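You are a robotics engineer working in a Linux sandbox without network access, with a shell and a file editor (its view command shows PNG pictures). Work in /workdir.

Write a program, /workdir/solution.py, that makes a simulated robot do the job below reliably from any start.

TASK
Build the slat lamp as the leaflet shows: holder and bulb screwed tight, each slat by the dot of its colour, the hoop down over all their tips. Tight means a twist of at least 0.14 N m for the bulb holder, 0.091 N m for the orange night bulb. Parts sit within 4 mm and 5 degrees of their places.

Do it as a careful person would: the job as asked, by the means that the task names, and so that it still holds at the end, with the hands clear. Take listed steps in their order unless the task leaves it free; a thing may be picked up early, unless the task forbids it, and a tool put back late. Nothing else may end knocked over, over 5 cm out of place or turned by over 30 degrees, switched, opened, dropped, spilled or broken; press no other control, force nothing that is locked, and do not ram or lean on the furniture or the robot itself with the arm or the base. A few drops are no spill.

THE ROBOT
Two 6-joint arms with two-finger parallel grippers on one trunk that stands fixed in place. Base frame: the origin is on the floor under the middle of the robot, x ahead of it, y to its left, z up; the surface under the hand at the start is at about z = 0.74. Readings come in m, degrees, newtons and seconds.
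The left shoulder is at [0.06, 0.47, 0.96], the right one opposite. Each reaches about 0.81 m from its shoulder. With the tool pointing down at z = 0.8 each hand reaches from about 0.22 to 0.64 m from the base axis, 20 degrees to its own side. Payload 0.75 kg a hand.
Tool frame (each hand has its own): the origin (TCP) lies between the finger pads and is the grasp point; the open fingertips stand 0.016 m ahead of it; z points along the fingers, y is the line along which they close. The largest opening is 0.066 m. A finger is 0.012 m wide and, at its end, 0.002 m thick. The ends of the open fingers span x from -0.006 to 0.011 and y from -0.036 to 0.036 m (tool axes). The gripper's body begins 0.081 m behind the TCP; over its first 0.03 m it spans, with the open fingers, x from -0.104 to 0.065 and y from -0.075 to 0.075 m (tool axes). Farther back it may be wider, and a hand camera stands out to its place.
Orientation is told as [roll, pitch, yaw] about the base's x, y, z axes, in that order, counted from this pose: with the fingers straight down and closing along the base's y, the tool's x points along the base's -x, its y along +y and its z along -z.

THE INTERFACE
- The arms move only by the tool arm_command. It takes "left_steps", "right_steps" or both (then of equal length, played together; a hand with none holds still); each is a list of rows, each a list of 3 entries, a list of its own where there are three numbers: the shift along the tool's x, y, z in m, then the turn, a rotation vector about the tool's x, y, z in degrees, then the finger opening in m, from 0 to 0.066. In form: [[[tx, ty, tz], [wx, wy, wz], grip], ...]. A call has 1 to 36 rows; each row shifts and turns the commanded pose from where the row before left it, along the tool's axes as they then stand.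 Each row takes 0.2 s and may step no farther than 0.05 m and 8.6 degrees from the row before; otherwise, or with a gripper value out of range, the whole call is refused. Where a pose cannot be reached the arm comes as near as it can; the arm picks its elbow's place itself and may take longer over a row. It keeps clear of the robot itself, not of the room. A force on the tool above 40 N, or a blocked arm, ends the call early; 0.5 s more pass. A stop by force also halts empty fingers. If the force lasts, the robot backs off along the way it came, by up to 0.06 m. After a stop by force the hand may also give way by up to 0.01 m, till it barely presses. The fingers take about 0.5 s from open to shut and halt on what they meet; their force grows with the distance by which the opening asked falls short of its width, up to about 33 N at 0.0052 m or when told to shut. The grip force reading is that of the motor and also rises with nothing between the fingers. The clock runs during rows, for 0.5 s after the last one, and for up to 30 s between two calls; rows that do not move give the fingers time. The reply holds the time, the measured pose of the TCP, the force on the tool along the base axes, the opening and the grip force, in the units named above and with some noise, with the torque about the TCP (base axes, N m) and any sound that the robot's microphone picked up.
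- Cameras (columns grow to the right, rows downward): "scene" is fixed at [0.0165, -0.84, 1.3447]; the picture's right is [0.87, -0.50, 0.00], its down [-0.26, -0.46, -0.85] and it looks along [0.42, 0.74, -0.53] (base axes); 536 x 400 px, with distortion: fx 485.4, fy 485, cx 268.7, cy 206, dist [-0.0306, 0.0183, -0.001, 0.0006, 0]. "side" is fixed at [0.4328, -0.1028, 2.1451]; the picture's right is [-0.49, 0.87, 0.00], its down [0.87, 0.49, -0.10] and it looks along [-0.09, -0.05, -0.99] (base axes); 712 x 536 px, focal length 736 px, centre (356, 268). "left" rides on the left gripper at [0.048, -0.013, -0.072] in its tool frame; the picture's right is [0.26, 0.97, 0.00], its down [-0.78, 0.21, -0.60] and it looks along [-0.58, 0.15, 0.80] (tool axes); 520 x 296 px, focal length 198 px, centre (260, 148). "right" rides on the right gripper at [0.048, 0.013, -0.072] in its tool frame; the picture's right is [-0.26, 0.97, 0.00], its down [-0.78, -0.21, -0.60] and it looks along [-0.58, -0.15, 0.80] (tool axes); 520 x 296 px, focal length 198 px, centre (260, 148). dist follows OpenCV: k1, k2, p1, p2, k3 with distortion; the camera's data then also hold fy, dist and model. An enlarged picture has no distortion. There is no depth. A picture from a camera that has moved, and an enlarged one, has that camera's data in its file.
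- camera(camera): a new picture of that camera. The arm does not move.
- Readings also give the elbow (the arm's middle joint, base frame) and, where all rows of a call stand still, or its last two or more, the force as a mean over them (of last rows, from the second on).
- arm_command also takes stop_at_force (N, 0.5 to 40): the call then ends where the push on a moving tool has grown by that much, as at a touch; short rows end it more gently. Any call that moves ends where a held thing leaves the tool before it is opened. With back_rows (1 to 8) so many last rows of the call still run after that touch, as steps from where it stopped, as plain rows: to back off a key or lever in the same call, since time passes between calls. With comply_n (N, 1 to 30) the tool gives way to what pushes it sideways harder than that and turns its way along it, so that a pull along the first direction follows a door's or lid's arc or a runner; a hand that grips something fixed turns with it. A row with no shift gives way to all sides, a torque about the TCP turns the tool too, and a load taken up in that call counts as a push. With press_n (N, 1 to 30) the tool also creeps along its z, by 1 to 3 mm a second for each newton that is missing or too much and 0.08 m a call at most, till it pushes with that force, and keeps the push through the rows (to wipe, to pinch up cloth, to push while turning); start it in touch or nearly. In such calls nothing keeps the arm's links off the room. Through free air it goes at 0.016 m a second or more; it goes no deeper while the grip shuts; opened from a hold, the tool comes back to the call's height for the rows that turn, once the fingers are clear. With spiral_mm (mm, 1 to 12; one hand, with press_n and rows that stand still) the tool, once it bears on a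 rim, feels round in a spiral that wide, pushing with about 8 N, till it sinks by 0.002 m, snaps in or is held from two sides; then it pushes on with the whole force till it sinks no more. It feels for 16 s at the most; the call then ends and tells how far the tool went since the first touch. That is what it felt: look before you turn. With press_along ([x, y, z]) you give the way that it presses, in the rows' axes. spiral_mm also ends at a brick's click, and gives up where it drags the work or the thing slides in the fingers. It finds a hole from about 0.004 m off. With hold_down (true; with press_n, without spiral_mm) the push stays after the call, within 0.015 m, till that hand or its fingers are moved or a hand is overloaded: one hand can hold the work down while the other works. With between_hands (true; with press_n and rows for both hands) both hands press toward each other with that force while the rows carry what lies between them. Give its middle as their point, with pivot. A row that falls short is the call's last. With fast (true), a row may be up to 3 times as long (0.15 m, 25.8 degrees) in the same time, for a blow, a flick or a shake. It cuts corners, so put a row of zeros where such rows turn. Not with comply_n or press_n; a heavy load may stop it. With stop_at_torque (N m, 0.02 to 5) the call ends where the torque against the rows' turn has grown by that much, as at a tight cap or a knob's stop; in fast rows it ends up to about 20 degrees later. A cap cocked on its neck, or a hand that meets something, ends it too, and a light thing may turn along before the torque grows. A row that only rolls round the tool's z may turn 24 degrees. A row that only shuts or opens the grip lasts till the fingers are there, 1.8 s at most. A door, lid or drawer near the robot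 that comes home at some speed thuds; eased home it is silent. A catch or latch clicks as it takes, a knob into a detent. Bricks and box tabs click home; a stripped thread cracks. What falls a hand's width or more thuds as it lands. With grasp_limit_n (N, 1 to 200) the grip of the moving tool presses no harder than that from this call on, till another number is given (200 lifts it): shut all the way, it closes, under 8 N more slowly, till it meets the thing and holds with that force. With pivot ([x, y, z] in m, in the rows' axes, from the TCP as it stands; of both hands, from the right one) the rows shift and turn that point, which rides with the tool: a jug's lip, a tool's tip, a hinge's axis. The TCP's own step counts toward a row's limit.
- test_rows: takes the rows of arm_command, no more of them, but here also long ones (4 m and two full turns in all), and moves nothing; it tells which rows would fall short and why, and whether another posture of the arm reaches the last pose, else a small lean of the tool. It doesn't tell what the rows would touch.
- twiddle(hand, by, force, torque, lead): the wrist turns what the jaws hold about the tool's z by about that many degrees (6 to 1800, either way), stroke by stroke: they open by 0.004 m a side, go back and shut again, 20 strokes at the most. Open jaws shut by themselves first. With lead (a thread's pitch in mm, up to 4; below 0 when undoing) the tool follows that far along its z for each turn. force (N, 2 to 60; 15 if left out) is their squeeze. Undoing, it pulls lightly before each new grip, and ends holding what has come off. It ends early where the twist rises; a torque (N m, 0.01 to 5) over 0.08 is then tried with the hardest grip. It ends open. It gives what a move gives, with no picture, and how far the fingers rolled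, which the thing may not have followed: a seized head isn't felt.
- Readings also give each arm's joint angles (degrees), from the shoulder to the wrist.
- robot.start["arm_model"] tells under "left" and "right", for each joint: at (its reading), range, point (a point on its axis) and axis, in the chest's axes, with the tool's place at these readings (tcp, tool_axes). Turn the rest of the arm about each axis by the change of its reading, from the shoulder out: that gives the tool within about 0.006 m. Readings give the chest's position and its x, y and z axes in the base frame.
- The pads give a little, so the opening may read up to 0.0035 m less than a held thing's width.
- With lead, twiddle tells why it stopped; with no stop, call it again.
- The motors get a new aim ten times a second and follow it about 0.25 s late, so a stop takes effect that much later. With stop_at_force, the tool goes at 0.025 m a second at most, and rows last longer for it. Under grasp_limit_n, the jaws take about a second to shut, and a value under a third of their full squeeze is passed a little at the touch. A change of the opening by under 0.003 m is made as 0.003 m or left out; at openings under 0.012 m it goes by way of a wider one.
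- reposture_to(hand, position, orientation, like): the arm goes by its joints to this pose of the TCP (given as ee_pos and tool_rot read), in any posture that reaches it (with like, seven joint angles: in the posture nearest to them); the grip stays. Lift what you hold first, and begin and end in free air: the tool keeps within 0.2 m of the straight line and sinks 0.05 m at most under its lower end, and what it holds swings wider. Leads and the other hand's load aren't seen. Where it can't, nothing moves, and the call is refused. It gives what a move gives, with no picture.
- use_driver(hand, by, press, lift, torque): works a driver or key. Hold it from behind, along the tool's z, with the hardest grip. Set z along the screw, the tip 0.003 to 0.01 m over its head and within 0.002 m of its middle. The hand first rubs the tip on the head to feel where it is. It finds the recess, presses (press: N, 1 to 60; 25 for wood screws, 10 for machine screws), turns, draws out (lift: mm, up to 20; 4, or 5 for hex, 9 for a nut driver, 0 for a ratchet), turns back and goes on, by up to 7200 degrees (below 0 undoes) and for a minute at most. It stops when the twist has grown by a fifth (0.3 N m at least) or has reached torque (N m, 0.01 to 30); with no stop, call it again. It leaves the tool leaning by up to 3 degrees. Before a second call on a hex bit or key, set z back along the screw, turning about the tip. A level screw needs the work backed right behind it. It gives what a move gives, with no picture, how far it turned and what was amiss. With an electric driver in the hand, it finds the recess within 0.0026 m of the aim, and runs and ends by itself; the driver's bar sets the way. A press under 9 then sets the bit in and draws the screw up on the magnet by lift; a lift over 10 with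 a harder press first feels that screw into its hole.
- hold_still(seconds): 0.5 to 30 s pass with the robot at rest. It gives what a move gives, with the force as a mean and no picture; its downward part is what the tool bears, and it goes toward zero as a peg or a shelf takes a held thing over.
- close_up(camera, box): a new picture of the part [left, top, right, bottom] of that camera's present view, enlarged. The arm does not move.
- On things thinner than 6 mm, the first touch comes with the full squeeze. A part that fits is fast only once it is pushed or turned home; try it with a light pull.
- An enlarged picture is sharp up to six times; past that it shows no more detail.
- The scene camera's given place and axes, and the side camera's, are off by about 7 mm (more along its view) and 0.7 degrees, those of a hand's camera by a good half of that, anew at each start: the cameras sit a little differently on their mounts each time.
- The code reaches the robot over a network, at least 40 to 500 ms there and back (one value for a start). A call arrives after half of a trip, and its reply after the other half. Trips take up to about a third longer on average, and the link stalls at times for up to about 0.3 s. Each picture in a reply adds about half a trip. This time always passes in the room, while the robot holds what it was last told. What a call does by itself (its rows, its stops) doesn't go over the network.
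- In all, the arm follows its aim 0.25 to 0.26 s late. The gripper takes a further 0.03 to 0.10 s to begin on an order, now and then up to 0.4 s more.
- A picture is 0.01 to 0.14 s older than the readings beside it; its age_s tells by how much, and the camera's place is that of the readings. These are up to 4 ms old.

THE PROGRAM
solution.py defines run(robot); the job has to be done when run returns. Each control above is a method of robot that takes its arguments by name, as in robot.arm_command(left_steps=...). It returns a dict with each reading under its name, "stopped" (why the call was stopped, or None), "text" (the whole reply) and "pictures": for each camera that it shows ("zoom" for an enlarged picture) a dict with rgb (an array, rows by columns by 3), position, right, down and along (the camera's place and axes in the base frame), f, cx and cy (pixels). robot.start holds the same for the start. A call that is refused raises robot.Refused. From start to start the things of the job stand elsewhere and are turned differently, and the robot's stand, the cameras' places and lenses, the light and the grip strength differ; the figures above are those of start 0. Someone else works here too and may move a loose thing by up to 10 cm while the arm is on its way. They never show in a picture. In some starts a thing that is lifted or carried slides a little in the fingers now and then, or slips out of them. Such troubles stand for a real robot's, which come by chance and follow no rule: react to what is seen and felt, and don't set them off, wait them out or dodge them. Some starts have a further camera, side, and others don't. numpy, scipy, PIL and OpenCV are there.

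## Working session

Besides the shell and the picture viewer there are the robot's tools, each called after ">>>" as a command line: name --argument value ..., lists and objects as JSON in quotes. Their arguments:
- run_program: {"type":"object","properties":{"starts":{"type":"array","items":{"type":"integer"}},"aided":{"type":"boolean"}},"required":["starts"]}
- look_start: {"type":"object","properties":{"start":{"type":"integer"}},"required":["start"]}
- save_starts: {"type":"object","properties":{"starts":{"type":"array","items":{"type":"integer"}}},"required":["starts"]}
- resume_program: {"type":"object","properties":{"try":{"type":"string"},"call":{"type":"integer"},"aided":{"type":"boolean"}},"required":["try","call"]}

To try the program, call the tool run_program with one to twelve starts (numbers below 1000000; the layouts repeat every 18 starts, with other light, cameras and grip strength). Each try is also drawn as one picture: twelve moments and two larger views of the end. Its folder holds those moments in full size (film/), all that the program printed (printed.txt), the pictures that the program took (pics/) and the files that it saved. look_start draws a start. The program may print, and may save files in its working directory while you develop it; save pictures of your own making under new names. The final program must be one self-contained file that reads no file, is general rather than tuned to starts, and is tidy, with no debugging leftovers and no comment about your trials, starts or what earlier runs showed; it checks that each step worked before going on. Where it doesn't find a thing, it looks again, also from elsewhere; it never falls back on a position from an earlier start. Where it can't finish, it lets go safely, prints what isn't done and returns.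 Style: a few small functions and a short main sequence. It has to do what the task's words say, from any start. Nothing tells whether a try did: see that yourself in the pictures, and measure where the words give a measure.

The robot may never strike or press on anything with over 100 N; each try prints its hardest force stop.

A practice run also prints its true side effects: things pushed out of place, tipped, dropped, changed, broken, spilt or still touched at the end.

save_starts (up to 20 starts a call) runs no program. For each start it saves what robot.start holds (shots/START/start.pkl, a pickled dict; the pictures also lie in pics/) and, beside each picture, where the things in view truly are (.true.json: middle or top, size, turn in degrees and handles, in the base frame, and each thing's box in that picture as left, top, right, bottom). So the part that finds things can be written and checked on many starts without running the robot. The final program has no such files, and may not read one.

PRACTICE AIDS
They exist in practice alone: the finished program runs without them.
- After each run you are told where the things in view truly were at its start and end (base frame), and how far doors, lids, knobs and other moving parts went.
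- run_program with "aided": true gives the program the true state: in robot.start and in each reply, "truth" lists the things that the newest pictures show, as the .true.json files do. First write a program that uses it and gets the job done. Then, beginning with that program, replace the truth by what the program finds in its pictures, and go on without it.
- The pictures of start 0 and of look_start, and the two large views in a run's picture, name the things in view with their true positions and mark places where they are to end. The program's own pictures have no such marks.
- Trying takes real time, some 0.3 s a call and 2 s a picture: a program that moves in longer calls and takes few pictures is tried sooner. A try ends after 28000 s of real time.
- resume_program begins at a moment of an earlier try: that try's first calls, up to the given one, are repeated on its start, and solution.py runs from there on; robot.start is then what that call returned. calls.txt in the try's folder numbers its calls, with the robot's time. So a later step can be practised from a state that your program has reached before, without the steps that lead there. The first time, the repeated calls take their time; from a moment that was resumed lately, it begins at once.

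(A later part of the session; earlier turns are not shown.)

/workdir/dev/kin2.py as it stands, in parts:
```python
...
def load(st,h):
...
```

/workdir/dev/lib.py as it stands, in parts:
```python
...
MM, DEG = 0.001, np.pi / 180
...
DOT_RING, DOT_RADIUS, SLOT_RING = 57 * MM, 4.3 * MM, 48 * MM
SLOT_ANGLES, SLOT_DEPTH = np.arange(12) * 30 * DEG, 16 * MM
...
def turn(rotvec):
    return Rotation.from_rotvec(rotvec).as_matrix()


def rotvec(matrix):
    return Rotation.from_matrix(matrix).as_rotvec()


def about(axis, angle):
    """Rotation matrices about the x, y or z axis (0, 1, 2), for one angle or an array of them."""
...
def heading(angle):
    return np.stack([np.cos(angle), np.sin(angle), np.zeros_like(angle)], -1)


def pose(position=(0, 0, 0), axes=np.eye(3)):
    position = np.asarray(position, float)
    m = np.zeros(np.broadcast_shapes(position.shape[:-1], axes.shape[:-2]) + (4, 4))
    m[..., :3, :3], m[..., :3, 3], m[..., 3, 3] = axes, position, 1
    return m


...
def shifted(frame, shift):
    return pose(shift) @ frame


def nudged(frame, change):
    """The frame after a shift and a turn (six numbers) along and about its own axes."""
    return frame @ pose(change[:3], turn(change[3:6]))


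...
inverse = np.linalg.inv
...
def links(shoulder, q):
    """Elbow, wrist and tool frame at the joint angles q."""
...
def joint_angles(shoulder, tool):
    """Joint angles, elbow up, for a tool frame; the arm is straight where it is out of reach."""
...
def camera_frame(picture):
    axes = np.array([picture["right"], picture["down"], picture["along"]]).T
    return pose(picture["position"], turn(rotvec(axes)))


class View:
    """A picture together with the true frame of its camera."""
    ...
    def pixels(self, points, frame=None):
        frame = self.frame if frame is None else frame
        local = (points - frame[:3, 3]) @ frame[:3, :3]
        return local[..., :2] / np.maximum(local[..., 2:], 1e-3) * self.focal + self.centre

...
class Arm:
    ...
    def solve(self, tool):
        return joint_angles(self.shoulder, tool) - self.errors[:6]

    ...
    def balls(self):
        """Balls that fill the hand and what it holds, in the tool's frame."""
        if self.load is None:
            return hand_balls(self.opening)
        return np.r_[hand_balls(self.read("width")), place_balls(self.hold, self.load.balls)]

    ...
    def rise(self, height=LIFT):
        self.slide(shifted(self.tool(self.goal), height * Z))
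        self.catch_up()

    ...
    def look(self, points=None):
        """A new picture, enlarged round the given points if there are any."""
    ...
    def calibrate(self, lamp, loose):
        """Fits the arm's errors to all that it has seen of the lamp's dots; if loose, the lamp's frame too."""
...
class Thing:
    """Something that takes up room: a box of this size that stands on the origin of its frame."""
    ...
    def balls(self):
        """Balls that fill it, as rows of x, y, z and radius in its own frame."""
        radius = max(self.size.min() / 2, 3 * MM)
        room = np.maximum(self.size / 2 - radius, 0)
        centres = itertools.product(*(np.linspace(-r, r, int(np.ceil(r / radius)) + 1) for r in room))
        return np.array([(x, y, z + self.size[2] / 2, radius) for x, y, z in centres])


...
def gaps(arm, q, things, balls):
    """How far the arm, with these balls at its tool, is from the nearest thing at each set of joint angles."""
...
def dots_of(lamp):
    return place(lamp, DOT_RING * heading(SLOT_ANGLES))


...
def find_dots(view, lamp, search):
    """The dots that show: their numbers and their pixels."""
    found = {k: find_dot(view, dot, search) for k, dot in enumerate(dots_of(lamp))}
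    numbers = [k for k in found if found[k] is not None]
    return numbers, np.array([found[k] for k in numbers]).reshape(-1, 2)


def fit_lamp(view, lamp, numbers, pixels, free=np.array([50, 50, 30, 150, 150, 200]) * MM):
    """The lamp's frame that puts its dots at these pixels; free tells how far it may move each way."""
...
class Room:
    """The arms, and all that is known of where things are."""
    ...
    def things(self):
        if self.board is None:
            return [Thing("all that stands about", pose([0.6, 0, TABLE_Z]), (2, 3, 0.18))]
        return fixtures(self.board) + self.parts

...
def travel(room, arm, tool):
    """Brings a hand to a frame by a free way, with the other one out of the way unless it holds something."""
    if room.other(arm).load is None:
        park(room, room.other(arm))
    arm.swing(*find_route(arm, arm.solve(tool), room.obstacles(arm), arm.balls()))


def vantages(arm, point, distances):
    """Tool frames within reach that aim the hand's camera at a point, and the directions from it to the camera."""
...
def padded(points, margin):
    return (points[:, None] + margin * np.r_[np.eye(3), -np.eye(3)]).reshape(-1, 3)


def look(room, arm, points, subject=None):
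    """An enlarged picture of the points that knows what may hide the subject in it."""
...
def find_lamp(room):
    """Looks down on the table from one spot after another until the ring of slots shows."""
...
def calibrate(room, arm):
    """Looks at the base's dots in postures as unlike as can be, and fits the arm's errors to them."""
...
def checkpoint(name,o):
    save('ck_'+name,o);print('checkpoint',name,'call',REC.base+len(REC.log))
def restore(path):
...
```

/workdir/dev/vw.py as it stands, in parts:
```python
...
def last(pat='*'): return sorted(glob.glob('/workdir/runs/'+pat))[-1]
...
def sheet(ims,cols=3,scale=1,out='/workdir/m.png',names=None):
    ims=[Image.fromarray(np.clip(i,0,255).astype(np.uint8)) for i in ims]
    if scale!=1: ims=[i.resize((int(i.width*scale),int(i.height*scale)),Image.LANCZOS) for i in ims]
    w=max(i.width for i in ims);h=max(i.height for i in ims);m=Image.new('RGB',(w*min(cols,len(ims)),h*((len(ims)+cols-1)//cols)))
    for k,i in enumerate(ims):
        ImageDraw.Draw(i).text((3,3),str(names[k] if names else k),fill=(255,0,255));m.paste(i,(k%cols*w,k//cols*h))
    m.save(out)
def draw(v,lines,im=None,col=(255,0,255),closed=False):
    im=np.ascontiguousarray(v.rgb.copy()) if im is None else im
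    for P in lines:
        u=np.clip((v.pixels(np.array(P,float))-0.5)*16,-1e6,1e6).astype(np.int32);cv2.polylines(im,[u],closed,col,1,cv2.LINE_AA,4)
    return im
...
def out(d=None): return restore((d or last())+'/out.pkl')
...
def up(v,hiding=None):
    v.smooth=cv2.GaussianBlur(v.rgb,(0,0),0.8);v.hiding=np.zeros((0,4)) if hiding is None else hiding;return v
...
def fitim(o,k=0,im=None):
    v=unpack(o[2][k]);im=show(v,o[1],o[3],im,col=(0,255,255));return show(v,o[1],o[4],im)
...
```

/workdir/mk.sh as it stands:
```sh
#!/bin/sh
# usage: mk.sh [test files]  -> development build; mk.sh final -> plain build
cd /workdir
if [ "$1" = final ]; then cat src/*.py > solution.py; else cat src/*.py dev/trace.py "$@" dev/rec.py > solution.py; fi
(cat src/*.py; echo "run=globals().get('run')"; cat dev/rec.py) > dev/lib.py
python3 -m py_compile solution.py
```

>>> resume_program --try "023_start1" --call 329

```text
start 1: the program crashed; ended at 831 s after 111 calls; force stops 0; side effects: slat is still touched; picture: runs/024_start1/film.png
truly, at the start (base frame, m): shade slat middle [0.324, -0.295, 0.813], turned -90.0 degrees; shade slat middle [0.278, 0.015, 0.813], turned -90.0 degrees; shade slat middle [0.416, -0.295, 0.813], turned -90.0 degrees; shade slat middle [0.462, 0.015, 0.813], turned -90.0 degrees; shade slat middle [0.37, 0.015, 0.813], turned -90.0 degrees; shade slat middle [0.462, -0.295, 0.813], turned -90.0 degrees; shade slat middle [0.508, 0.015, 0.813], turned -90.0 degrees; shade slat middle [0.278, -0.295, 0.813], turned -90.0 degrees; shade slat middle [0.508, -0.295, 0.813], turned -90.0 degrees; shade slat middle [0.416, 0.015, 0.813], turned -90.0 degrees; shade slat middle [0.324, 0.015, 0.813], turned -90.0 degrees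; shade slat middle [0.37, -0.295, 0.813], turned -90.0 degrees; grooved hoop middle [0.394, 0.231, 0.758], turned -36.0 degrees; bulb holder middle [0.307, -0.352, 0.766], turned 23.0 degrees; orange night bulb middle [0.447, -0.474, 0.763], turned -120.0 degrees; slotted lamp base middle [0.405, -0.14, 0.771], turned -90.0 degrees
truly, at the end (base frame, m): shade slat middle [0.323, -0.295, 0.813], turned -90.0 degrees; shade slat middle [0.277, 0.015, 0.813], turned -90.0 degrees; shade slat middle [0.415, -0.295, 0.813], turned -90.0 degrees; shade slat middle [0.461, 0.015, 0.813], turned -90.0 degrees; shade slat middle [0.369, 0.015, 0.813], turned -90.0 degrees; shade slat middle [0.461, -0.295, 0.813], turned -90.0 degrees; shade slat middle [0.452, -0.143, 0.843], turned -89.0 degrees; shade slat middle [0.277, -0.295, 0.813], turned -90.0 degrees; shade slat middle [0.507, -0.295, 0.813], turned -90.0 degrees; shade slat middle [0.415, 0.015, 0.813], turned -90.0 degrees; shade slat middle [0.323, 0.015, 0.813], turned -90.0 degrees; shade slat middle [0.369, -0.295, 0.813], turned -90.0 degrees; grooved hoop middle [0.394, 0.231, 0.758], turned -36.0 degrees; bulb holder middle [0.405, -0.14, 0.8], turned -44.0 degrees; orange night bulb middle [0.405, -0.14, 0.832], turned 81.0 degrees; slotted lamp base middle [0.405, -0.14, 0.771], turned -90.0 degrees

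@329 take slat green [104 156 33] r cost 14 lean 35 w3 ->[48 0 -16] fit#0 slat c0.87 [-0.3 -1.1 0.0] [-3.8 0.0 0.8] w1.9
    watch lamp [-2.7 1.1 -0.8] fit#1 slat c0.87 [0.3 -0.1 0.4] [-0.1 -0.3 -0.2]
    low False 5 [-0.3 0.3 20.0][0.2 -0.3 18.7][1.8 0.4 15.7][2.7 1.3 15.7]
    watch lamp [0.1 -0.1 -0.0] fit#2 slat c0.86 [2.1 -1.0 3.0] [-0.4 -0.2 -0.3]
    low False 5 [0.3 -0.0 19.6][-0.0 -0.1 18.8][2.5 1.9 18.4][3.2 5.0 18.3]
    watch lamp [0.3 -0.0 0.0] fit#3 slat c0.87 [-2.3 -0.1 0.9] [-0.0 1.5 -0.2]
    low False 11 [0.1 0.9 19.4][0.7 0.7 18.9][2.4 2.9 18.6][3.3 4.6 18.4]
    watch lamp [-0.1 -0.1 0.1] fit#4 slat c0.87 [-0.1 0.4 -0.1] [0.2 0.2 -0.3]
    low False 11 [1.0 0.4 18.6][1.0 0.3 18.6][2.6 2.3 17.8][3.5 5.1 17.6]
    watch lamp [0.1 0.3 -0.1] fit#5 slat c0.87 [-0.1 0.1 0.6] [0.1 0.2 -0.3]
    low False 12 [0.8 0.6 7.5][0.5 0.5 3.5][1.3 1.0 2.5][1.5 2.9 1.9]
    watch lamp [-0.3 -0.7 0.2] fit#6 slat c0.87 [4.1 -0.3 0.6] [-0.2 -2.1 -0.2]
    low False 5 [0.3 -0.3 20.9][-0.0 0.2 18.9][1.7 2.7 18.8][3.8 3.5 18.4]Traceback (most recent call last):
  File "<frozen runpy>", line 203, in _run_module_as_main
  File "<frozen runpy>", line 88, in _run_code
  File "solution.py", line 1223, in run
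    try: _run(r)
         ~~~~^^^
  File "solution.py", line 1174, in run
    bring(room,choose_slat(room,slot),slot_frame(slot))
    ~~~~~^^^^^^^^^^^^^^^^^^^^^^^^^^^^^^^^^^^^^^^^^^^^^^
  File "solution.py", line 1076, in bring
    put(room, move, KINDS[thing.name].entry if home else 0)
    ~~~^^^^^^^^^^^^^^^^^^^^^^^^^^^^^^^^^^^^^^^^^^^^^^^^^^^^
  File "solution.py", line 1047, in put
    raise Trouble(f"the {thing.name} does not go into its place")
<run_path>.Trouble: the slat does not go into its place
```

```bash
cd /workdir; cat > /tmp/a.py <<'E'
import sys;sys.path.insert(0,'/workdir/dev')
from vw import *
O=out();ims=[fitim(O[i]) for i in range(0,4)]
st,log=pickle.load(open(last()+'/log.pkl','rb'))
P=[(i,n,d) for i,(n,k,d) in enumerate(log) if n=='close_up']
for i,n,d in P[2:3]+P[4:5]:
    p=list(d['pictures'].values())[0];ims.append(cv2.imdecode(p['rgb'],1));print(i,p['position'],p['along'],p['f'])
for o in O[:4]: print(o[2][0]['frame'][:3,3],o[2][0]['frame'][:3,2],o[2][0]['focal'])
sheet(ims,2,1.4)
E
rm -f m.png; python3 /tmp/a.py
```

```text
12 [ 0.29 -0.01  0.91] [ 0.79 -0.6  -0.13] 627.7
26 [ 0.28 -0.01  0.9 ] [ 0.79 -0.6  -0.14] 635.5
[ 0.49 -0.07  0.93] [ 0.15  0.93 -0.33] 441.8
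[ 0.28 -0.    0.91] [ 0.77 -0.62 -0.16] 689.4
[ 0.28 -0.    0.91] [ 0.77 -0.61 -0.17] 689.4
[0.28 0.   0.91] [ 0.77 -0.62 -0.17] 689.4
```

View /workdir/m.png

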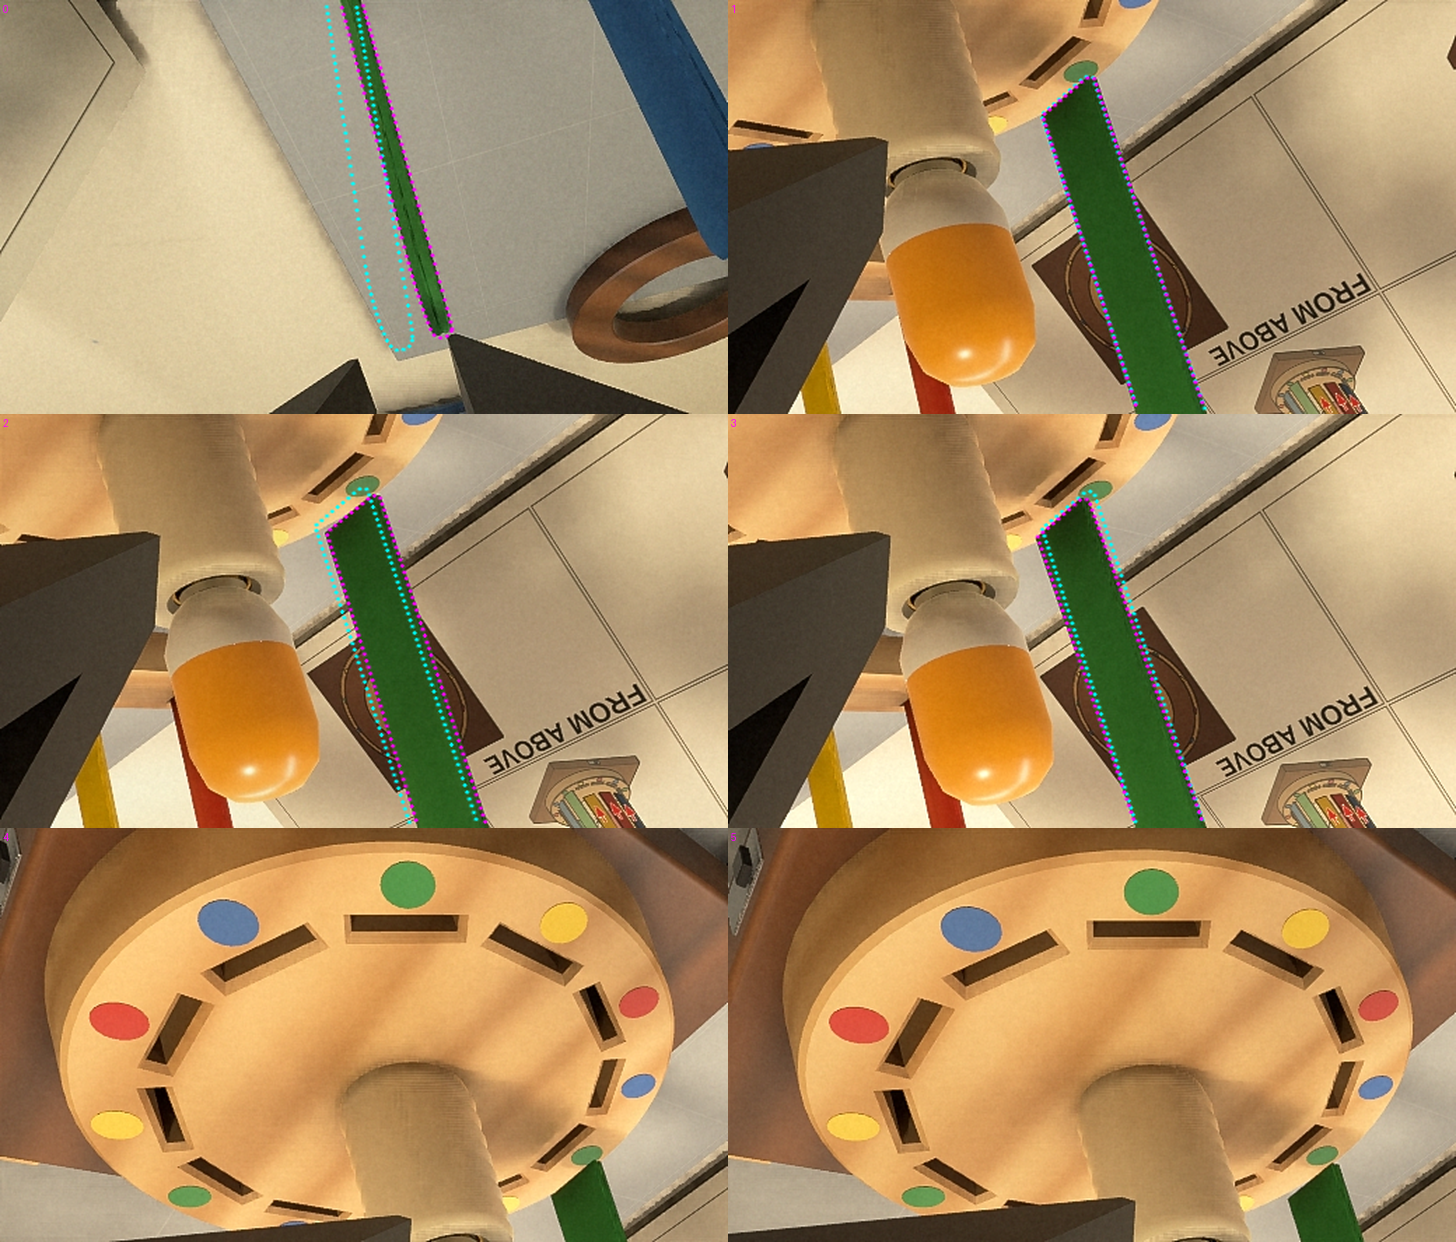

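```bash
cd /workdir && cat > dev/cal1.py <<'E'
from vw import *
room=restore('/workdir/runs/023_start1/ck_found.pkl');lamp=room.lamp
def torques(sh,q):
    elbow,wrist,tool=links(sh,q);up=about(2,q[...,0]);fore=up@about(1,q[...,1]+q[...,2])
    ax=[Z+0*elbow,up[...,1],up[...,1],fore[...,0],(fore@about(0,q[...,3]))[...,1],tool[...,:3,2]]
    hand=wrist+0.11*tool[...,:3,2]+0.01*tool[...,:3,0]
    P=[(sh+elbow)/2,(elbow+wrist)/2,hand];M=[1.0,1.2,1.0];O=[sh,sh,elbow,wrist,wrist,wrist]
    return np.stack([sum(m*(np.cross(p-O[i],-Z)*ax[i]).sum(-1) for j,(p,m) in enumerate(zip(P,M)) if j>=[0,0,1,2,2,2][i]) for i in range(6)],-1)*9.81
def model(arm,x,q,mode):
    e=x[:15]*arm.ERROR_SIZE;qq=q+e[:6]
    if mode>=1: qq=qq+torques(arm.read_shoulder,q)*x[15:21]*np.array([0,.15,.3,.5,.5,.5])*DEG
    return links(arm.read_shoulder+e[6:9],qq)[2]@nudged(arm.read_mount,e[9:])
def fit(arm,S,mode):
    Q=np.array([v.joints for v,_,_ in S]);D=dots_of(lamp)
    def f(x):
        C=model(arm,x,Q,mode);return np.concatenate([(v.pixels(D[n],c)-p).ravel()/v.focal*1000 for c,(v,n,p) in zip(C,S)]+[x])
    r=least_squares(f,np.zeros(21),loss='soft_l1');return r.x,np.sqrt(np.mean(r.fun[:-21]**2))
def err(arm,x,s,mode):
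    v,n,p=s;c=model(arm,x,v.joints,mode);D=dots_of(lamp)[n];return (v.pixels(D,c)-p).mean(0)/v.focal*np.linalg.norm(D.mean(0)-c[:3,3])/MM
extra={'left':[],'right':[]}
for r in('023','024'):
  st,log=pickle.load(open(f'/workdir/runs/{r}_start1/log.pkl','rb'))
  for n,k,d in log:
    if n=='close_up':
        arm=room.arms[k['camera']=='left'];p=dict(list(d['pictures'].values())[0]);p['rgb']=cv2.imdecode(p['rgb'],1)
        q=joint_angles(arm.read_shoulder,camera_frame(p)@inverse(arm.read_mount));v=View(p,arm.tool(q)@arm.mount,q);nn,pp=find_dots(v,lamp,.005)
        if len(nn)>=5: extra[arm.side].append((v,nn,pp))
if __name__=='__main__':
  for arm in room.arms:
    S=arm.sightings;print(arm.side);print(np.array([v.joints for v,_,_ in S+extra[arm.side][:5]]).T.round(2)/DEG//1)
    for mode in(0,1):
        x,r=fit(arm,S,mode);print(mode,round(r,2),x[:15]*arm.ERROR_SIZE/np.r_[[DEG]*6,[MM]*6,[DEG]*3],x[15:])
        print('  loo',np.array([np.linalg.norm(err(arm,fit(arm,S[:i]+S[i+1:],mode)[0],S[i],mode)) for i in range(len(S))]))
        print('  extra',*[err(arm,x,s,mode) for s in extra[arm.side][:7]])
E
cd dev; python3 cal1.py
```

```text
right
[[  47.   88.   47.   -6.  100.   44.  -10.   91.   -3.   88.   44.   44.]
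 [ -62. -121.  -60.  -97.  -35.  -92.  -44. -123. -143.  -38.  -49.  -51.]
 [  57.  135.   42.  115.   57.  118.   64.  139.  156.   36.   75.   71.]
 [   4.  -57.   -9.   38.  -64.   18.   61.  -45.   72.  -35.    0.    0.]
 [  96.   44.   91.   61.  111.   28.   98.   45.   39.  102.   61.   68.]
 [  47. -147. -144. -126.  -59.   95.  112.  146.  143.  148. -130. -131.]]
0 0.58 [-0.46 -0.24  0.54 -0.07  1.94 -0.95  0.17  0.99  0.58  1.11 -3.58 -0.75 -0.33 -0.18 -0.15] [0. 0. 0. 0. 0. 0.]
  loo [0.22 0.22 0.46 0.23 0.99 0.72 0.93 0.18 0.23 0.26]
  extra [0.36 2.15] [-0.2   2.79]
1 0.51 [-0.46  0.06  0.23 -0.07  1.93 -0.97 -0.17  0.69  2.21  0.74 -3.58  0.03 -0.26 -0.13 -0.12] [ 0.   -0.1   0.14  0.18  0.06 -0.56]
  loo [0.46 0.34 0.53 0.4  1.12 0.54 0.97 0.13 0.83 0.68]
  extra [0.7  1.73] [0.06 2.41]
left
[[ -30.  -89.  -42.  -34.  -64.  -77. -100.  -53. -104.  -54.  -72.  -72.  -72.  -66.  -72.]
 [ -66.  -42.  -64.  -35.  -67.  -82.  -31.  -47.  -32.  -84.  -43.  -42.  -42.  -47.  -43.]
 [  88.   34.   88.   22.   84.  104.   33.   29.   46.  103.   69.   69.   69.   75.   69.]
 [ -49.   28.  -64.  -47.  -10.   46.   55.    0.   68.   -9.   55.   55.   55.   41.   54.]
 [  67.   77.   32.   85.   39.   42.  101.   81.   77.   15.   40.   40.   40.   27.   40.]
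 [  19. -144. -143. -132.  -72.    5.    5.  102.  130.  144.  -47.  -47.  -47.  -61.  -46.]]
0 0.44 [ 0.45 -0.05  0.25 -1.42 -0.28  3.97 -7.59 -0.92  2.6   0.03  0.53 -3.41 -0.02  0.04  0.06] [0. 0. 0. 0. 0. 0.]
  loo [0.2  0.43 0.38 0.58 0.58 0.18 0.62 0.17 0.3  0.22]
  extra [0.15 0.31] [0.18 0.19] [-0.3  0. ] [0.49 0.2 ] [-0.2   0.24] [ 0.47 -0.23]
1 0.39 [ 0.45 -0.14 -0.12 -1.41 -0.26  3.97 -7.83 -0.62  1.39  0.13  0.24 -3.29 -0.05  0.03  0.05] [-0.   -0.01  0.25 -0.05 -0.14  0.07]
  loo [0.55 0.39 0.18 0.92 0.55 0.39 0.47 0.45 0.34 0.62]
  extra [-0.02  0.23] [0.03 0.09] [-0.44 -0.08] [0.57 0.08] [-0.36  0.15] [ 0.32 -0.3 ]
```

```bash
cd /workdir/dev && cat > /tmp/a.py <<'E'
import sys;sys.path.insert(0,'/workdir/dev')
from cal1 import *
ims=[]
for v,n,p in extra['right']:
    l=fit_lamp(v,lamp,n,p);d=inverse(lamp)@l;print(n,d[:3,3]/MM,rotvec(d[:3,:3])/DEG,v.frame[:3,3],np.abs(v.pixels(dots_of(l))[n]-p).mean()/v.focal*1e3)
    ims.append(draw(v,[c+DOT_RADIUS*heading(SLOT_ANGLES) for c in dots_of(lamp)],closed=True))
for arm in room.arms:
  for v,n,p in arm.sightings:
    l=fit_lamp(v,lamp,n,p);d=inverse(lamp)@l;print(len(n),d[:3,3]/MM,rotvec(d[:3,:3])/DEG,v.frame[:3,3],round(np.abs(v.pixels(dots_of(l))[n]-p).mean()/v.focal*1e3,2))
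O=out('/workdir/runs/023_start1')
for i in (14,15,18,19): ims.append(fitim(O[i]))
sheet(ims,2,1.3)
E
rm -f ../m.png; python3 /tmp/a.py
```

```text
[1, 2, 5, 6, 8, 9, 10] [ 2.07 -0.35  0.33] [0.26 0.39 0.22] [ 0.45 -0.16  0.92] 0.09038101149360607
[1, 2, 4, 6, 8, 9, 10] [ 2.33 -1.02  0.3 ] [0.31 0.47 0.08] [ 0.45 -0.16  0.97] 0.11726357973255722
10 [-0.1  -0.1   0.24] [ 0.11 -0.22  0.07] [ 0.3  -0.13  1.12] 0.1
10 [ 0.15  0.15 -0.13] [-0.09  0.23 -0.13] [ 0.15 -0.23  1.11] 0.08
10 [ 0.1  -0.33  0.61] [-0.08  0.4   0.1 ] [ 0.45 -0.15  1.2 ] 0.04
9 [-0.07 -0.13  0.02] [ 0.25 -0.05  0.08] [ 0.34 -0.47  1.03] 0.07
10 [-0.48  0.34 -0.33] [0.15 0.7  0.01] [ 0.09 -0.02  1.04] 0.05
10 [-0.01 -0.15  0.14] [-0.25 -0.01 -0.12] [ 0.27 -0.18  1.04] 0.06
10 [0.16 0.05 0.44] [-0.07  0.    0.15] [ 0.58 -0.43  1.03] 0.07
10 [ 0.62  0.23 -0.46] [-0.08 -0.08 -0.2 ] [ 0.09 -0.25  1.04] 0.06
10 [ 0.08  0.3  -0.18] [-0.02  0.14  0.22] [ 0.23 -0.42  1.04] 0.07
10 [ 0.    0.17 -0.05] [-0.18  0.25 -0.16] [0.15 0.09 1.03] 0.07
10 [-0.07  0.07 -0.02] [0.14 0.06 0.1 ] [0.33 0.2  1.04] 0.12
10 [-0.29 -0.19  0.61] [0.25 0.23 0.05] [ 0.1  -0.14  1.1 ] 0.11
10 [0.06 0.03 0.23] [ 0.14  0.16 -0.06] [0.43 0.1  1.06] 0.07
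10 [-0.23  0.3   0.29] [ 0.15  0.14 -0.06] [0.5  0.04 1.16] 0.05
10 [0.11 0.23 0.22] [0.18 0.12 0.05] [0.21 0.02 1.05] 0.08
10 [-0.17  0.2   0.15] [ 0.05  0.16 -0.06] [0.21 0.16 1.04] 0.08
10 [-0.17  0.15 -0.22] [ 0.07  0.17 -0.07] [ 0.07 -0.02  1.04] 0.05
10 [0.11 0.23 0.59] [-0.07  0.17 -0.04] [0.43 0.06 1.16] 0.04
11 [-0.15 -0.19  0.05] [0.26 0.28 0.01] [ 0.04 -0.14  1.03] 0.1
10 [-0.02  0.24  0.11] [ 0.09  0.19 -0.08] [0.34 0.14 1.11] 0.06
```

View /workdir/m.png

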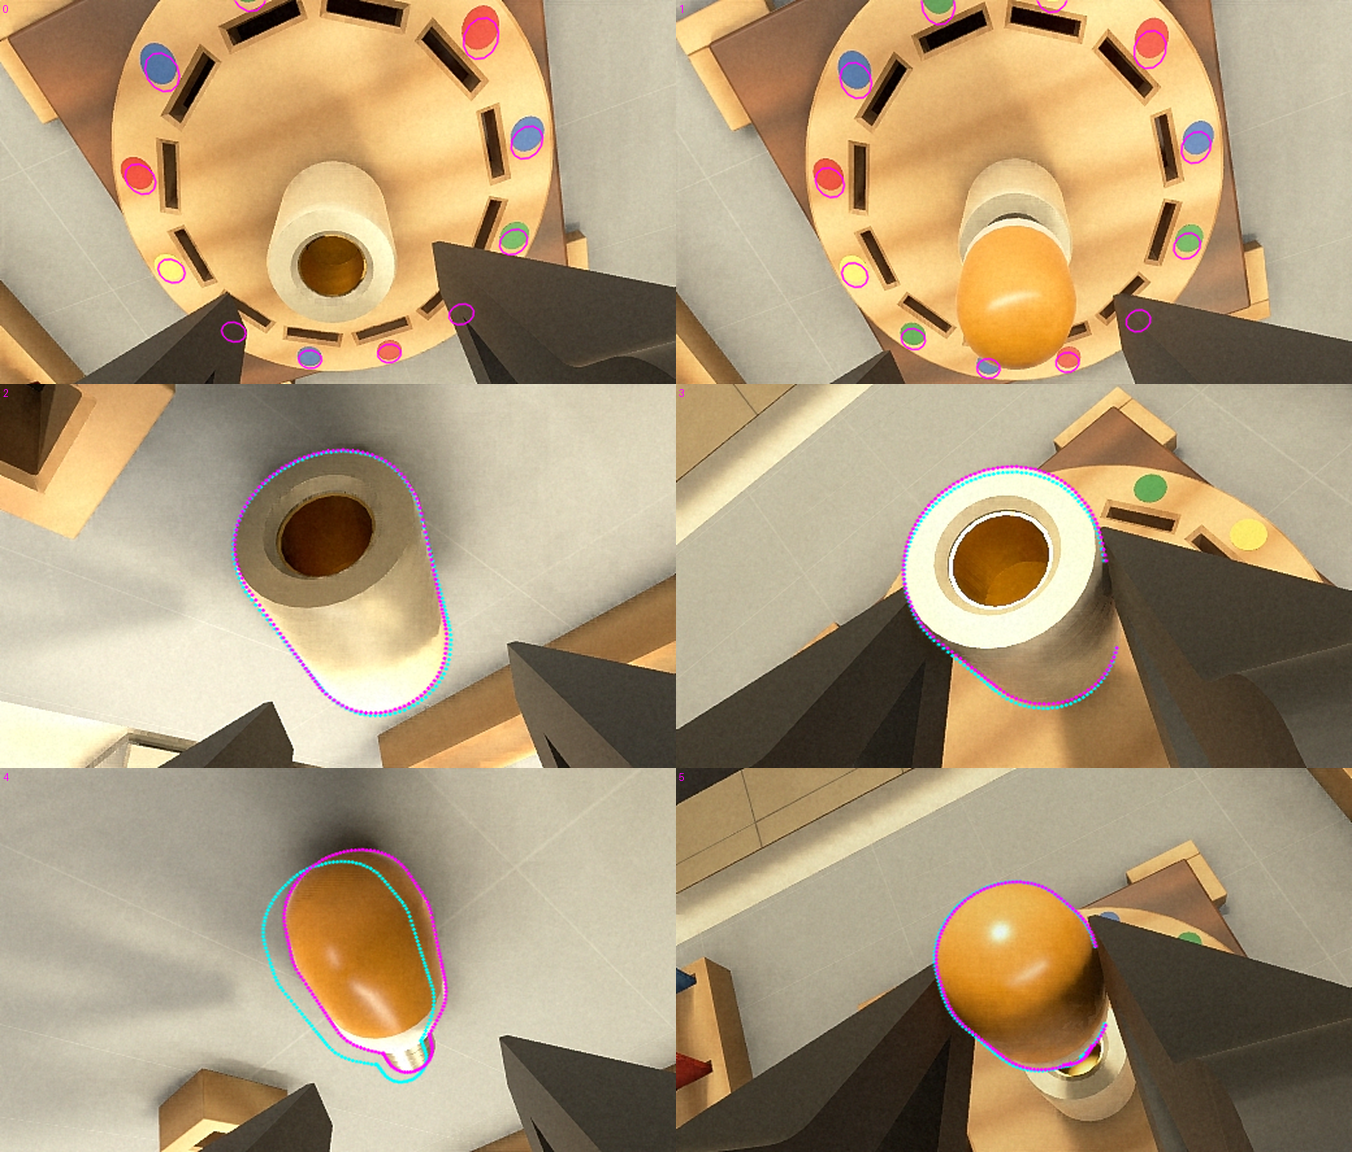

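```bash
cd /workdir/dev && cat kin3.py kin4.py | cut -c1-220; python3 - <<'E'
import pickle
d=pickle.load(open('/workdir/shots/1/start.pkl','rb'));print(d['arm_model']['right']);print(d['chest position'],d['chest axes'])
E
```

```text
from base1 import *
import kin2, pnp0
from scipy.optimize import least_squares
def chain(h,q):
    A0=Rz(q[0]);A=A0@Ry(q[1]);B=A@Ry(q[2]);B2=B@Rx(q[3]);B3=B2@Ry(q[4])
    e=SH[h]+A[:,0]*L1;w=e+B[:,0]*L2;R=B3@Rx(q[5])@C
    ax=np.array([[0,0,1],A[:,1],A[:,1],B[:,0],B2[:,1],B3[:,0]]);pt=np.array([SH[h],SH[h],e,w,w,w])
    t=np.zeros(6)
    for c,ms,n in (((SH[h]+e)/2,.8,2),((e+w)/2,.7,3),(w+R@[-0.01,0,0.08],.9,6)):
        t[:n]+=(np.cross(c-pt[:n],[0,0,-9.81*ms])*ax[:n]).sum(1)
    return t
out={}
for st in (0,7,13):
  d=pickle.load(open(f'runs/004_start{st}/log.pkl','rb')); F=pickle.load(open(f'dev/pnp{st}.pkl','rb'));s=d['start']
  for h in('right','left'):
    Rt=rot(s[h+'_tool_rot']);pc=s['pictures'][h];mR=Rt.T@pnp0.camR(pc);mp=Rt.T@(pc['position']-s[h+'_ee_pos'])
    V=[]
    for L,f in zip(d['log'],F):
        if L['h']!=h: continue
        z=L['zoom'];R=pnp0.camR(z)@mR.T;q=ik(h,z['position']-R@mp,R);V.append((q,chain(h,q),f,L))
    def cam(x,q,g):
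        p,R=fk(h,q+x[:6]+x[14:20]*g);return R@Rot.from_rotvec(x[9:12]).as_matrix()@mR,p+R@(mp+x[6:9])
    for mode in('nosag','sag'):
        def res(x,full=False):
            D=d['base']+[0,0,x[13]]+(0.057+x[12])*np.c_[np.cos(pnp0.ANG),np.sin(pnp0.ANG),0*pnp0.ANG];o=[]
            for q,g,f,L in V:
                R,c=cam(x,q,g*(mode=='sag'));ok=f['ok'];o.append((pnp0.proj(f['K'],R,c,D[ok])-f['U'][ok])/f['K'][0]*200)
            o=np.vstack(o)
            return o if full else np.r_[o.ravel(),x*3,x[9:12]*100]
        r=least_squares(res,np.zeros(20),loss='soft_l1',f_scale=0.5);x=r.x;e=res(x,True)
        print(st,h,mode,'res',np.std(e,0),'off',np.degrees(x[:6]),'mount',x[6:9]*1e3,np.degrees(x[9:12]),'rd,z',x[12:14]*1e3,'sag',np.degrees(x[15:20]))
    out[st,h]=[(cam(x,q,g),L) for q,g,f,L in V]
pickle.dump(out[0,'right'],open('dev/views0.pkl','wb'))
from base1 import *
import kin2, pnp0
from scipy.optimize import least_squares
def chain(h,q):
    A0=Rz(q[0]);A=A0@Ry(q[1]);B=A@Ry(q[2]);B2=B@Rx(q[3]);B3=B2@Ry(q[4])
    e=SH[h]+A[:,0]*L1;w=e+B[:,0]*L2;R=B3@Rx(q[5])@C
    ax=np.array([[0,0,1],A[:,1],A[:,1],B[:,0],B2[:,1],B3[:,0]]);pt=np.array([SH[h],SH[h],e,w,w,w])
    t=np.zeros(6)
    for c,ms,n in (((SH[h]+e)/2,.8,2),((e+w)/2,.7,3),(w+R@[-0.01,0,0.08],.9,6)):
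        t[:n]+=(np.cross(c-pt[:n],[0,0,-9.81*ms])*ax[:n]).sum(1)
    return t

for st in (13,0):
  d=pickle.load(open(f'runs/004_start{st}/log.pkl','rb')); F=pickle.load(open(f'dev/pnp{st}.pkl','rb'));s=d['start']
  for h in('right','left'):
    Rt=rot(s[h+'_tool_rot']);pc=s['pictures'][h];mR=Rt.T@pnp0.camR(pc);mp=Rt.T@(pc['position']-s[h+'_ee_pos'])
    print({k:v for k,v in pc.items() if k in('f','cx','cy','dist','fy')})
    V=[];prev=None
    for L,f in zip(d['log'],F):
        if L['h']!=h: continue
        z=L['zoom'];R=pnp0.camR(z)@mR.T;q=ik(h,z['position']-R@mp,R);V.append((q,chain(h,q),f,np.sign(q-(q if prev is None else prev))));prev=q
    for mode in('','f','b','s','h','t','sb'):
        def res(x,full=False):
            D=d['base']+[0,0,-0.01]+(0.057)*np.c_[np.cos(pnp0.ANG),np.sin(pnp0.ANG),0*pnp0.ANG];o=[]
            for q,g,f,sg in V:
                qq=q+x[:6]+('s' in mode)*x[12:18]*g+('b' in mode)*x[18:24]*sg+('h' in mode)*(x[12:18]*np.sin(q)+x[18:24]*np.cos(q))
                p,R=fk(h,qq);c=p+R@(mp+x[6:9])+('t' in mode)*x[12:15];R=R@Rot.from_rotvec(x[9:12]).as_matrix()@mR
                ok=f['ok'];K=f['K']*[1+('f' in mode)*x[12],1,1];o.append((pnp0.proj(K,R,c,D[ok])-f['U'][ok])/f['K'][0]*200)
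            o=np.vstack(o)
            return o if full else np.r_[o.ravel(),x*3,x[9:12]*100]
        r=least_squares(res,np.zeros(24),loss='soft_l1',f_scale=0.5);x=r.x;e=res(x,True)
        print(st,h,mode,'res',np.std(e,0),np.median(abs(e),0)*1.48,'extra',np.degrees(x[12:]))
{'at': [51.7, 15.91, 0.0, 69.48, 0.02, 95.31, 51.57], 'range': [[-175.0, 175.0], [-104.0, 70.0], [0.0, 0.0], [2.0, 178.0], [-175.0, 175.0], [-105.0, 126.0], [-175.0, 175.0]], 'point': [[0.06, -0.47, -0.048], [0.06, -0.47, 0.0], [0.06, -0.47, 0.0], [0.1465, -0.3605, 0.2722], [0.27, -0.2041, 0.2883], [0.3318, -0.1259, 0.2963], [0.331, -0.1268, 0.1916]], 'axis': [[0.0, 0.0, 1.0], [-0.7848, 0.6198, 0.0], [0.0, 0.0, 0.0], [-0.7848, 0.6198, 0.0], [0.6178, 0.7822, 0.0804], [-0.7848, 0.6198, 0.0003], [-0.0078, -0.0094, -0.9999]], 'slides': [False, False, False, False, False, False, False], 'tcp': [0.3303, -0.1277, 0.0966], 'tool_axes': [[-1.0, -0.0015, 0.007], [-0.0016, 1.0, -0.0094], [-0.007, -0.0094, -0.9999]]}
[-0.0001, 0.0, 0.96] [[1.0, 0.0004, 0.0], [-0.0004, 1.0, 0.0], [0.0, 0.0, 1.0]]
```

```bash
cd /workdir && cat > dev/t.py <<'E'
def run(robot):
    room=Room(robot)
    for arm in room.arms: arm.rise(5*MM)
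    R=find_lamp(room);calibrate(room,R)
    room.parts.append(Thing("slats", room.lamp@pose([0,.155,-.03]), (0.28, 0.03, 0.125)));room.parts.append(Thing("slats", room.lamp@pose([0,-.155,-.03]), (0.28, 0.03, 0.125)))
    room.parts.append(Thing("slats", room.lamp@pose([0,0,-.03]), (0.5, 0.9, 0.04)))
    tools,_,dist=vantages(R,room.lamp[:3,3],(.14,.17,.2,.25,.3,.36));q=R.solve(tools)
    q=q[(gaps(R,q,room.things(),R.balls())>25*MM)&(abs(q[:,3])<1.4)];rng=np.random.default_rng(0);q=q[rng.choice(len(q),70)]
    S=[]
    for k in range(70):
        try: travel(room,R,R.tool(q[k]))
        except Trouble: continue
        v=R.look(padded(dots_of(room.lamp),12*MM));n,p=find_dots(v,room.lamp,6*MM)
        v.rgb=v.smooth=None;v.drive=R.drive.copy();v.goal=R.goal.copy()
        if len(n)>=6: S.append((v,n,p))
    R.extra=S;print(len(S),R.errors[:6]/DEG);checkpoint('big',room)
E
./mk.sh dev/t.py
```

```text
(no output)
```

>>> run_program --starts '[1,20]'

```text
start 1: the program ran to its end; ended at 669 s after 207 calls; force stops 0; side effects: none; picture: runs/025_start1/film.png
truly, at the start (base frame, m): shade slat middle [0.324, -0.295, 0.813], turned -90.0 degrees; shade slat middle [0.278, 0.015, 0.813], turned -90.0 degrees; shade slat middle [0.416, -0.295, 0.813], turned -90.0 degrees; shade slat middle [0.462, 0.015, 0.813], turned -90.0 degrees; shade slat middle [0.37, 0.015, 0.813], turned -90.0 degrees; shade slat middle [0.462, -0.295, 0.813], turned -90.0 degrees; shade slat middle [0.508, 0.015, 0.813], turned -90.0 degrees; shade slat middle [0.278, -0.295, 0.813], turned -90.0 degrees; shade slat middle [0.508, -0.295, 0.813], turned -90.0 degrees; shade slat middle [0.416, 0.015, 0.813], turned -90.0 degrees; shade slat middle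 [0.324, 0.015, 0.813], turned -90.0 degrees; shade slat middle [0.37, -0.295, 0.813], turned -90.0 degrees; grooved hoop middle [0.394, 0.231, 0.758], turned -36.0 degrees; bulb holder middle [0.307, -0.352, 0.766], turned 23.0 degrees; orange night bulb middle [0.447, -0.474, 0.763], turned -120.0 degrees; slotted lamp base middle [0.405, -0.14, 0.771], turned -90.0 degrees
truly, at the end (base frame, m): shade slat middle [0.324, -0.295, 0.813], turned -90.0 degrees; shade slat middle [0.278, 0.015, 0.813], turned -90.0 degrees; shade slat middle [0.416, -0.295, 0.813], turned -90.0 degrees; shade slat middle [0.462, 0.015, 0.813], turned -90.0 degrees; shade slat middle [0.37, 0.015, 0.813], turned -90.0 degrees; shade slat middle [0.462, -0.295, 0.813], turned -90.0 degrees; shade slat middle [0.508, 0.015, 0.813], turned -90.0 degrees; shade slat middle [0.278, -0.295, 0.813], turned -90.0 degrees; shade slat middle [0.508, -0.295, 0.813], turned -90.0 degrees; shade slat middle [0.416, 0.015, 0.813], turned -90.0 degrees; shade slat middle [0.324, 0.015, 0.813], turned -90.0 degrees; shade slat middle [0.37, -0.295, 0.813], turned -90.0 degrees; grooved hoop middle [0.394, 0.231, 0.758], turned -36.0 degrees; bulb holder middle [0.307, -0.352, 0.766], turned 23.0 degrees; orange night bulb middle [0.447, -0.474, 0.763], turned -120.0 degrees; slotted lamp base middle [0.405, -0.14, 0.771], turned -90.0 degrees
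70 [ 0.   -0.37  0.53 -0.07  2.   -0.9 ]
checkpoint big call 207

start 20: the program ran to its end; ended at 739 s after 209 calls; force stops 1, the hardest at 40 N; side effects: none; picture: runs/025_start20/film.png
truly, at the start (base frame, m): shade slat middle [0.324, -0.295, 0.813], turned -90.0 degrees; shade slat middle [0.278, 0.015, 0.813], turned -90.0 degrees; shade slat middle [0.416, -0.295, 0.813], turned -90.0 degrees; shade slat middle [0.462, 0.015, 0.813], turned -90.0 degrees; shade slat middle [0.37, 0.015, 0.813], turned -90.0 degrees; shade slat middle [0.462, -0.295, 0.813], turned -90.0 degrees; shade slat middle [0.508, 0.015, 0.813], turned -90.0 degrees; shade slat middle [0.278, -0.295, 0.813], turned -90.0 degrees; shade slat middle [0.508, -0.295, 0.813], turned -90.0 degrees; shade slat middle [0.416, 0.015, 0.813], turned -90.0 degrees; shade slat middle [0.324, 0.015, 0.813], turned -90.0 degrees; shade slat middle [0.37, -0.295, 0.813], turned -90.0 degrees; grooved hoop middle [0.414, 0.126, 0.758], turned 60.0 degrees; bulb holder middle [0.359, -0.503, 0.766], turned -145.0 degrees; orange night bulb middle [0.453, -0.369, 0.763], turned -1.0 degrees; slotted lamp base middle [0.405, -0.14, 0.771], turned -90.0 degrees
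truly, at the end (base frame, m): shade slat middle [0.329, -0.295, 0.813], turned -90.0 degrees; shade slat middle [0.278, 0.015, 0.813], turned -90.0 degrees; shade slat middle [0.416, -0.295, 0.813], turned -90.0 degrees; shade slat middle [0.462, 0.015, 0.813], turned -90.0 degrees; shade slat middle [0.37, 0.015, 0.813], turned -90.0 degrees; shade slat middle [0.462, -0.295, 0.813], turned -90.0 degrees; shade slat middle [0.508, 0.015, 0.813], turned -90.0 degrees; shade slat middle [0.278, -0.295, 0.813], turned -90.0 degrees; shade slat middle [0.508, -0.295, 0.813], turned -90.0 degrees; shade slat middle [0.416, 0.015, 0.813], turned -90.0 degrees; shade slat middle [0.324, 0.015, 0.813], turned -90.0 degrees; shade slat middle [0.37, -0.295, 0.813], turned -90.0 degrees; grooved hoop middle [0.414, 0.126, 0.758], turned 60.0 degrees; bulb holder middle [0.365, -0.514, 0.766], turned -62.0 degrees; orange night bulb middle [0.453, -0.369, 0.763], turned -1.0 degrees; slat lamp leaflet middle [0.67, -0.146, 0.873], turned -91.0 degrees
   [stopped at call 86 arm_command stopped in row 6 (right hand): the force on the tool passed its limit at 40 N (the readings are from after the stop); the commanded pose is now the measured one ]
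59 [ 0.   -0.74 -0.11 -1.82 -0.34  2.17]
checkpoint big call 209
```

```bash
cd /workdir/dev && cat > cal2.py <<'E'
from vw import *
def torques(sh,q):
    elbow,wrist,tool=links(sh,q);up=about(2,q[...,0]);fore=up@about(1,q[...,1]+q[...,2])
    ax=[Z+0*elbow,up[...,1],up[...,1],fore[...,0],(fore@about(0,q[...,3]))[...,1],tool[...,:3,2]]
    hand=wrist+0.11*tool[...,:3,2]+0.01*tool[...,:3,0]
    P=[(sh+elbow)/2,(elbow+wrist)/2,hand];M=[1.0,1.2,1.0];O=[sh,sh,elbow,wrist,wrist,wrist]
    return np.stack([sum(m*(np.cross(p-O[i],-Z)*ax[i]).sum(-1) for j,(p,m) in enumerate(zip(P,M)) if j>=[0,0,1,2,2,2][i]) for i in range(6)],-1)*9.81
def cams(arm,x,q,drive,mode):
    e=x[:15]*arm.ERROR_SIZE;qq=q+e[:6];k=15;T=torques(arm.read_shoulder,q);pre=np.eye(4)
    F={'g':T*[0,.15,.3,.5,.5,.5],'b':drive*.3,'G':np.tanh(T/.1)*.3,'s':np.sin(q),'c':np.cos(q),'l':q,'S':np.sin(2*q)*.3,'C':np.cos(2*q)*.3}
    for m in mode:
        if m in F: qq=qq+F[m]*x[k:k+6]*DEG
        if m=='t': pre=pose(arm.read_shoulder)@pose(axes=turn(x[k:k+3]*.3*DEG))@pose(-arm.read_shoulder)
        k+=6
    el,wr,tool=links(arm.read_shoulder+e[6:9],qq)
    if 'L' in mode:
        k=15+6*mode.index('L');tool=shifted(tool,(el-arm.read_shoulder)*x[k]*.01+(wr-el)*x[k+1]*.01+about(2,q[:,0])@x[k+2:k+5]*.003)
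    return pre@tool@nudged(arm.read_mount,e[9:])
def fit(arm,lamp,S,mode,loss='soft_l1'):
    Q=np.array([v.joints for v,_,_ in S]);DR=np.array([getattr(v,'drive',np.zeros(6)) for v,_,_ in S]);D=dots_of(lamp)
    I=np.concatenate([[i]*len(n) for i,(v,n,p) in enumerate(S)]);P=np.concatenate([D[n] for v,n,p in S]);U=np.concatenate([(p-v.centre)/v.focal for v,n,p in S])
    def f(x):
        C=cams(arm,x,Q,DR,mode)[I];l=np.einsum('ni,nij->nj',P-C[:,:3,3],C[:,:3,:3]);return np.r_[(l[:,:2]/l[:,2:]-U).ravel()*1000,x]
    r=least_squares(f,np.zeros(15+6*len(mode)),loss=loss);e=r.fun[:-len(r.x)];return r.x,np.sqrt(np.mean(e**2)),np.median(abs(e))*1.48
if __name__=='__main__':
  for s in(1,20):
    room=restore(f'/workdir/runs/025_start{s}/ck_big.pkl');R=room.arms[0];S=R.extra[:None if s==1 else 18]
    for mode in('','g','b','G','sc','l','SC','t','L','gb','gt','scg','scb','scgbt','scSCgbGtL'):
        x,r,m=fit(R,room.lamp,S,mode);print(s,mode.ljust(9),'%.2f %.2f'%(r,m),x[15:].round(2) if len(mode)<3 else '')
E
python3 cal2.py
```

```text
1           0.96 0.81 []
1 g         0.87 0.82 [ 0.   -0.1  -0.   -0.22 -0.27  0.23]
1 b         0.90 0.83 [-0.03 -0.05 -0.   -0.03  0.02  0.04]
1 G         0.93 0.82 [-0.    0.01  0.29  0.03 -0.04  0.12]
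1 sc        0.80 0.69 [ 0.24 -0.25 -0.12  0.03  0.1   0.02  0.11  0.21 -0.19 -0.06 -0.05 -0.  ]
1 l         0.86 0.75 [0.07 0.06 0.2  0.04 0.14 0.01]
1 SC        0.80 0.72 [ 0.22 -0.33 -0.3  -0.03 -0.01 -0.03 -0.22 -0.02  0.07 -0.06 -0.16  0.02]
1 t         0.92 0.78 [-0.09 -0.97  0.02  0.    0.    0.  ]
1 L         0.86 0.76 [-0.35 -0.03 -0.09  0.22  0.05  0.  ]
1 gb        0.83 0.79 [ 0.   -0.09 -0.   -0.23 -0.27  0.29 -0.03 -0.05 -0.02 -0.02 -0.01  0.04]
1 gt        0.84 0.75 [ 0.   -0.14  0.03 -0.11 -0.2   0.25  0.11 -1.04  0.03  0.    0.    0.  ]
1 scg       0.78 0.67 
1 scb       0.77 0.67 
1 scgbt     0.71 0.64 
1 scSCgbGtL 0.63 0.51 
20           0.90 0.77 []
20 g         0.70 0.65 [-0.    0.28  0.17  0.54  0.54  2.25]
20 b         0.81 0.73 [ 0.02 -0.07  0.04 -0.02  0.05  0.19]
20 G         0.86 0.71 [ 0.    0.1  -0.07  0.08  0.05  0.55]
20 sc        0.68 0.69 [ 0.    0.16  0.11 -0.14 -0.31 -0.01  0.1  -0.14  0.32 -0.01 -0.02 -0.05]
20 l         0.72 0.67 [ 0.01 -0.02 -0.23 -0.06 -0.07  0.04]
20 SC        0.65 0.65 [ 0.07  0.05  0.56 -0.3  -0.18 -0.36  0.18  0.04 -0.23  0.05  0.25 -0.03]
20 t         0.66 0.59 [-0.3   2.32 -0.1   0.    0.    0.  ]
20 L         0.83 0.79 [-0.55 -0.14  0.07 -0.18 -0.2   0.  ]
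20 gb        0.65 0.57 [-0.    0.23  0.16  0.55  0.64  1.64  0.05 -0.02  0.05  0.01  0.03  0.03]
20 gt        0.40 0.37 [-0.    0.27  0.07  0.04  0.04  0.37  0.19  2.58 -0.11  0.    0.    0.  ]
20 scg       0.59 0.58 
20 scb       0.66 0.65 
20 scgbt     0.30 0.28 
20 scSCgbGtL 0.24 0.22 
```

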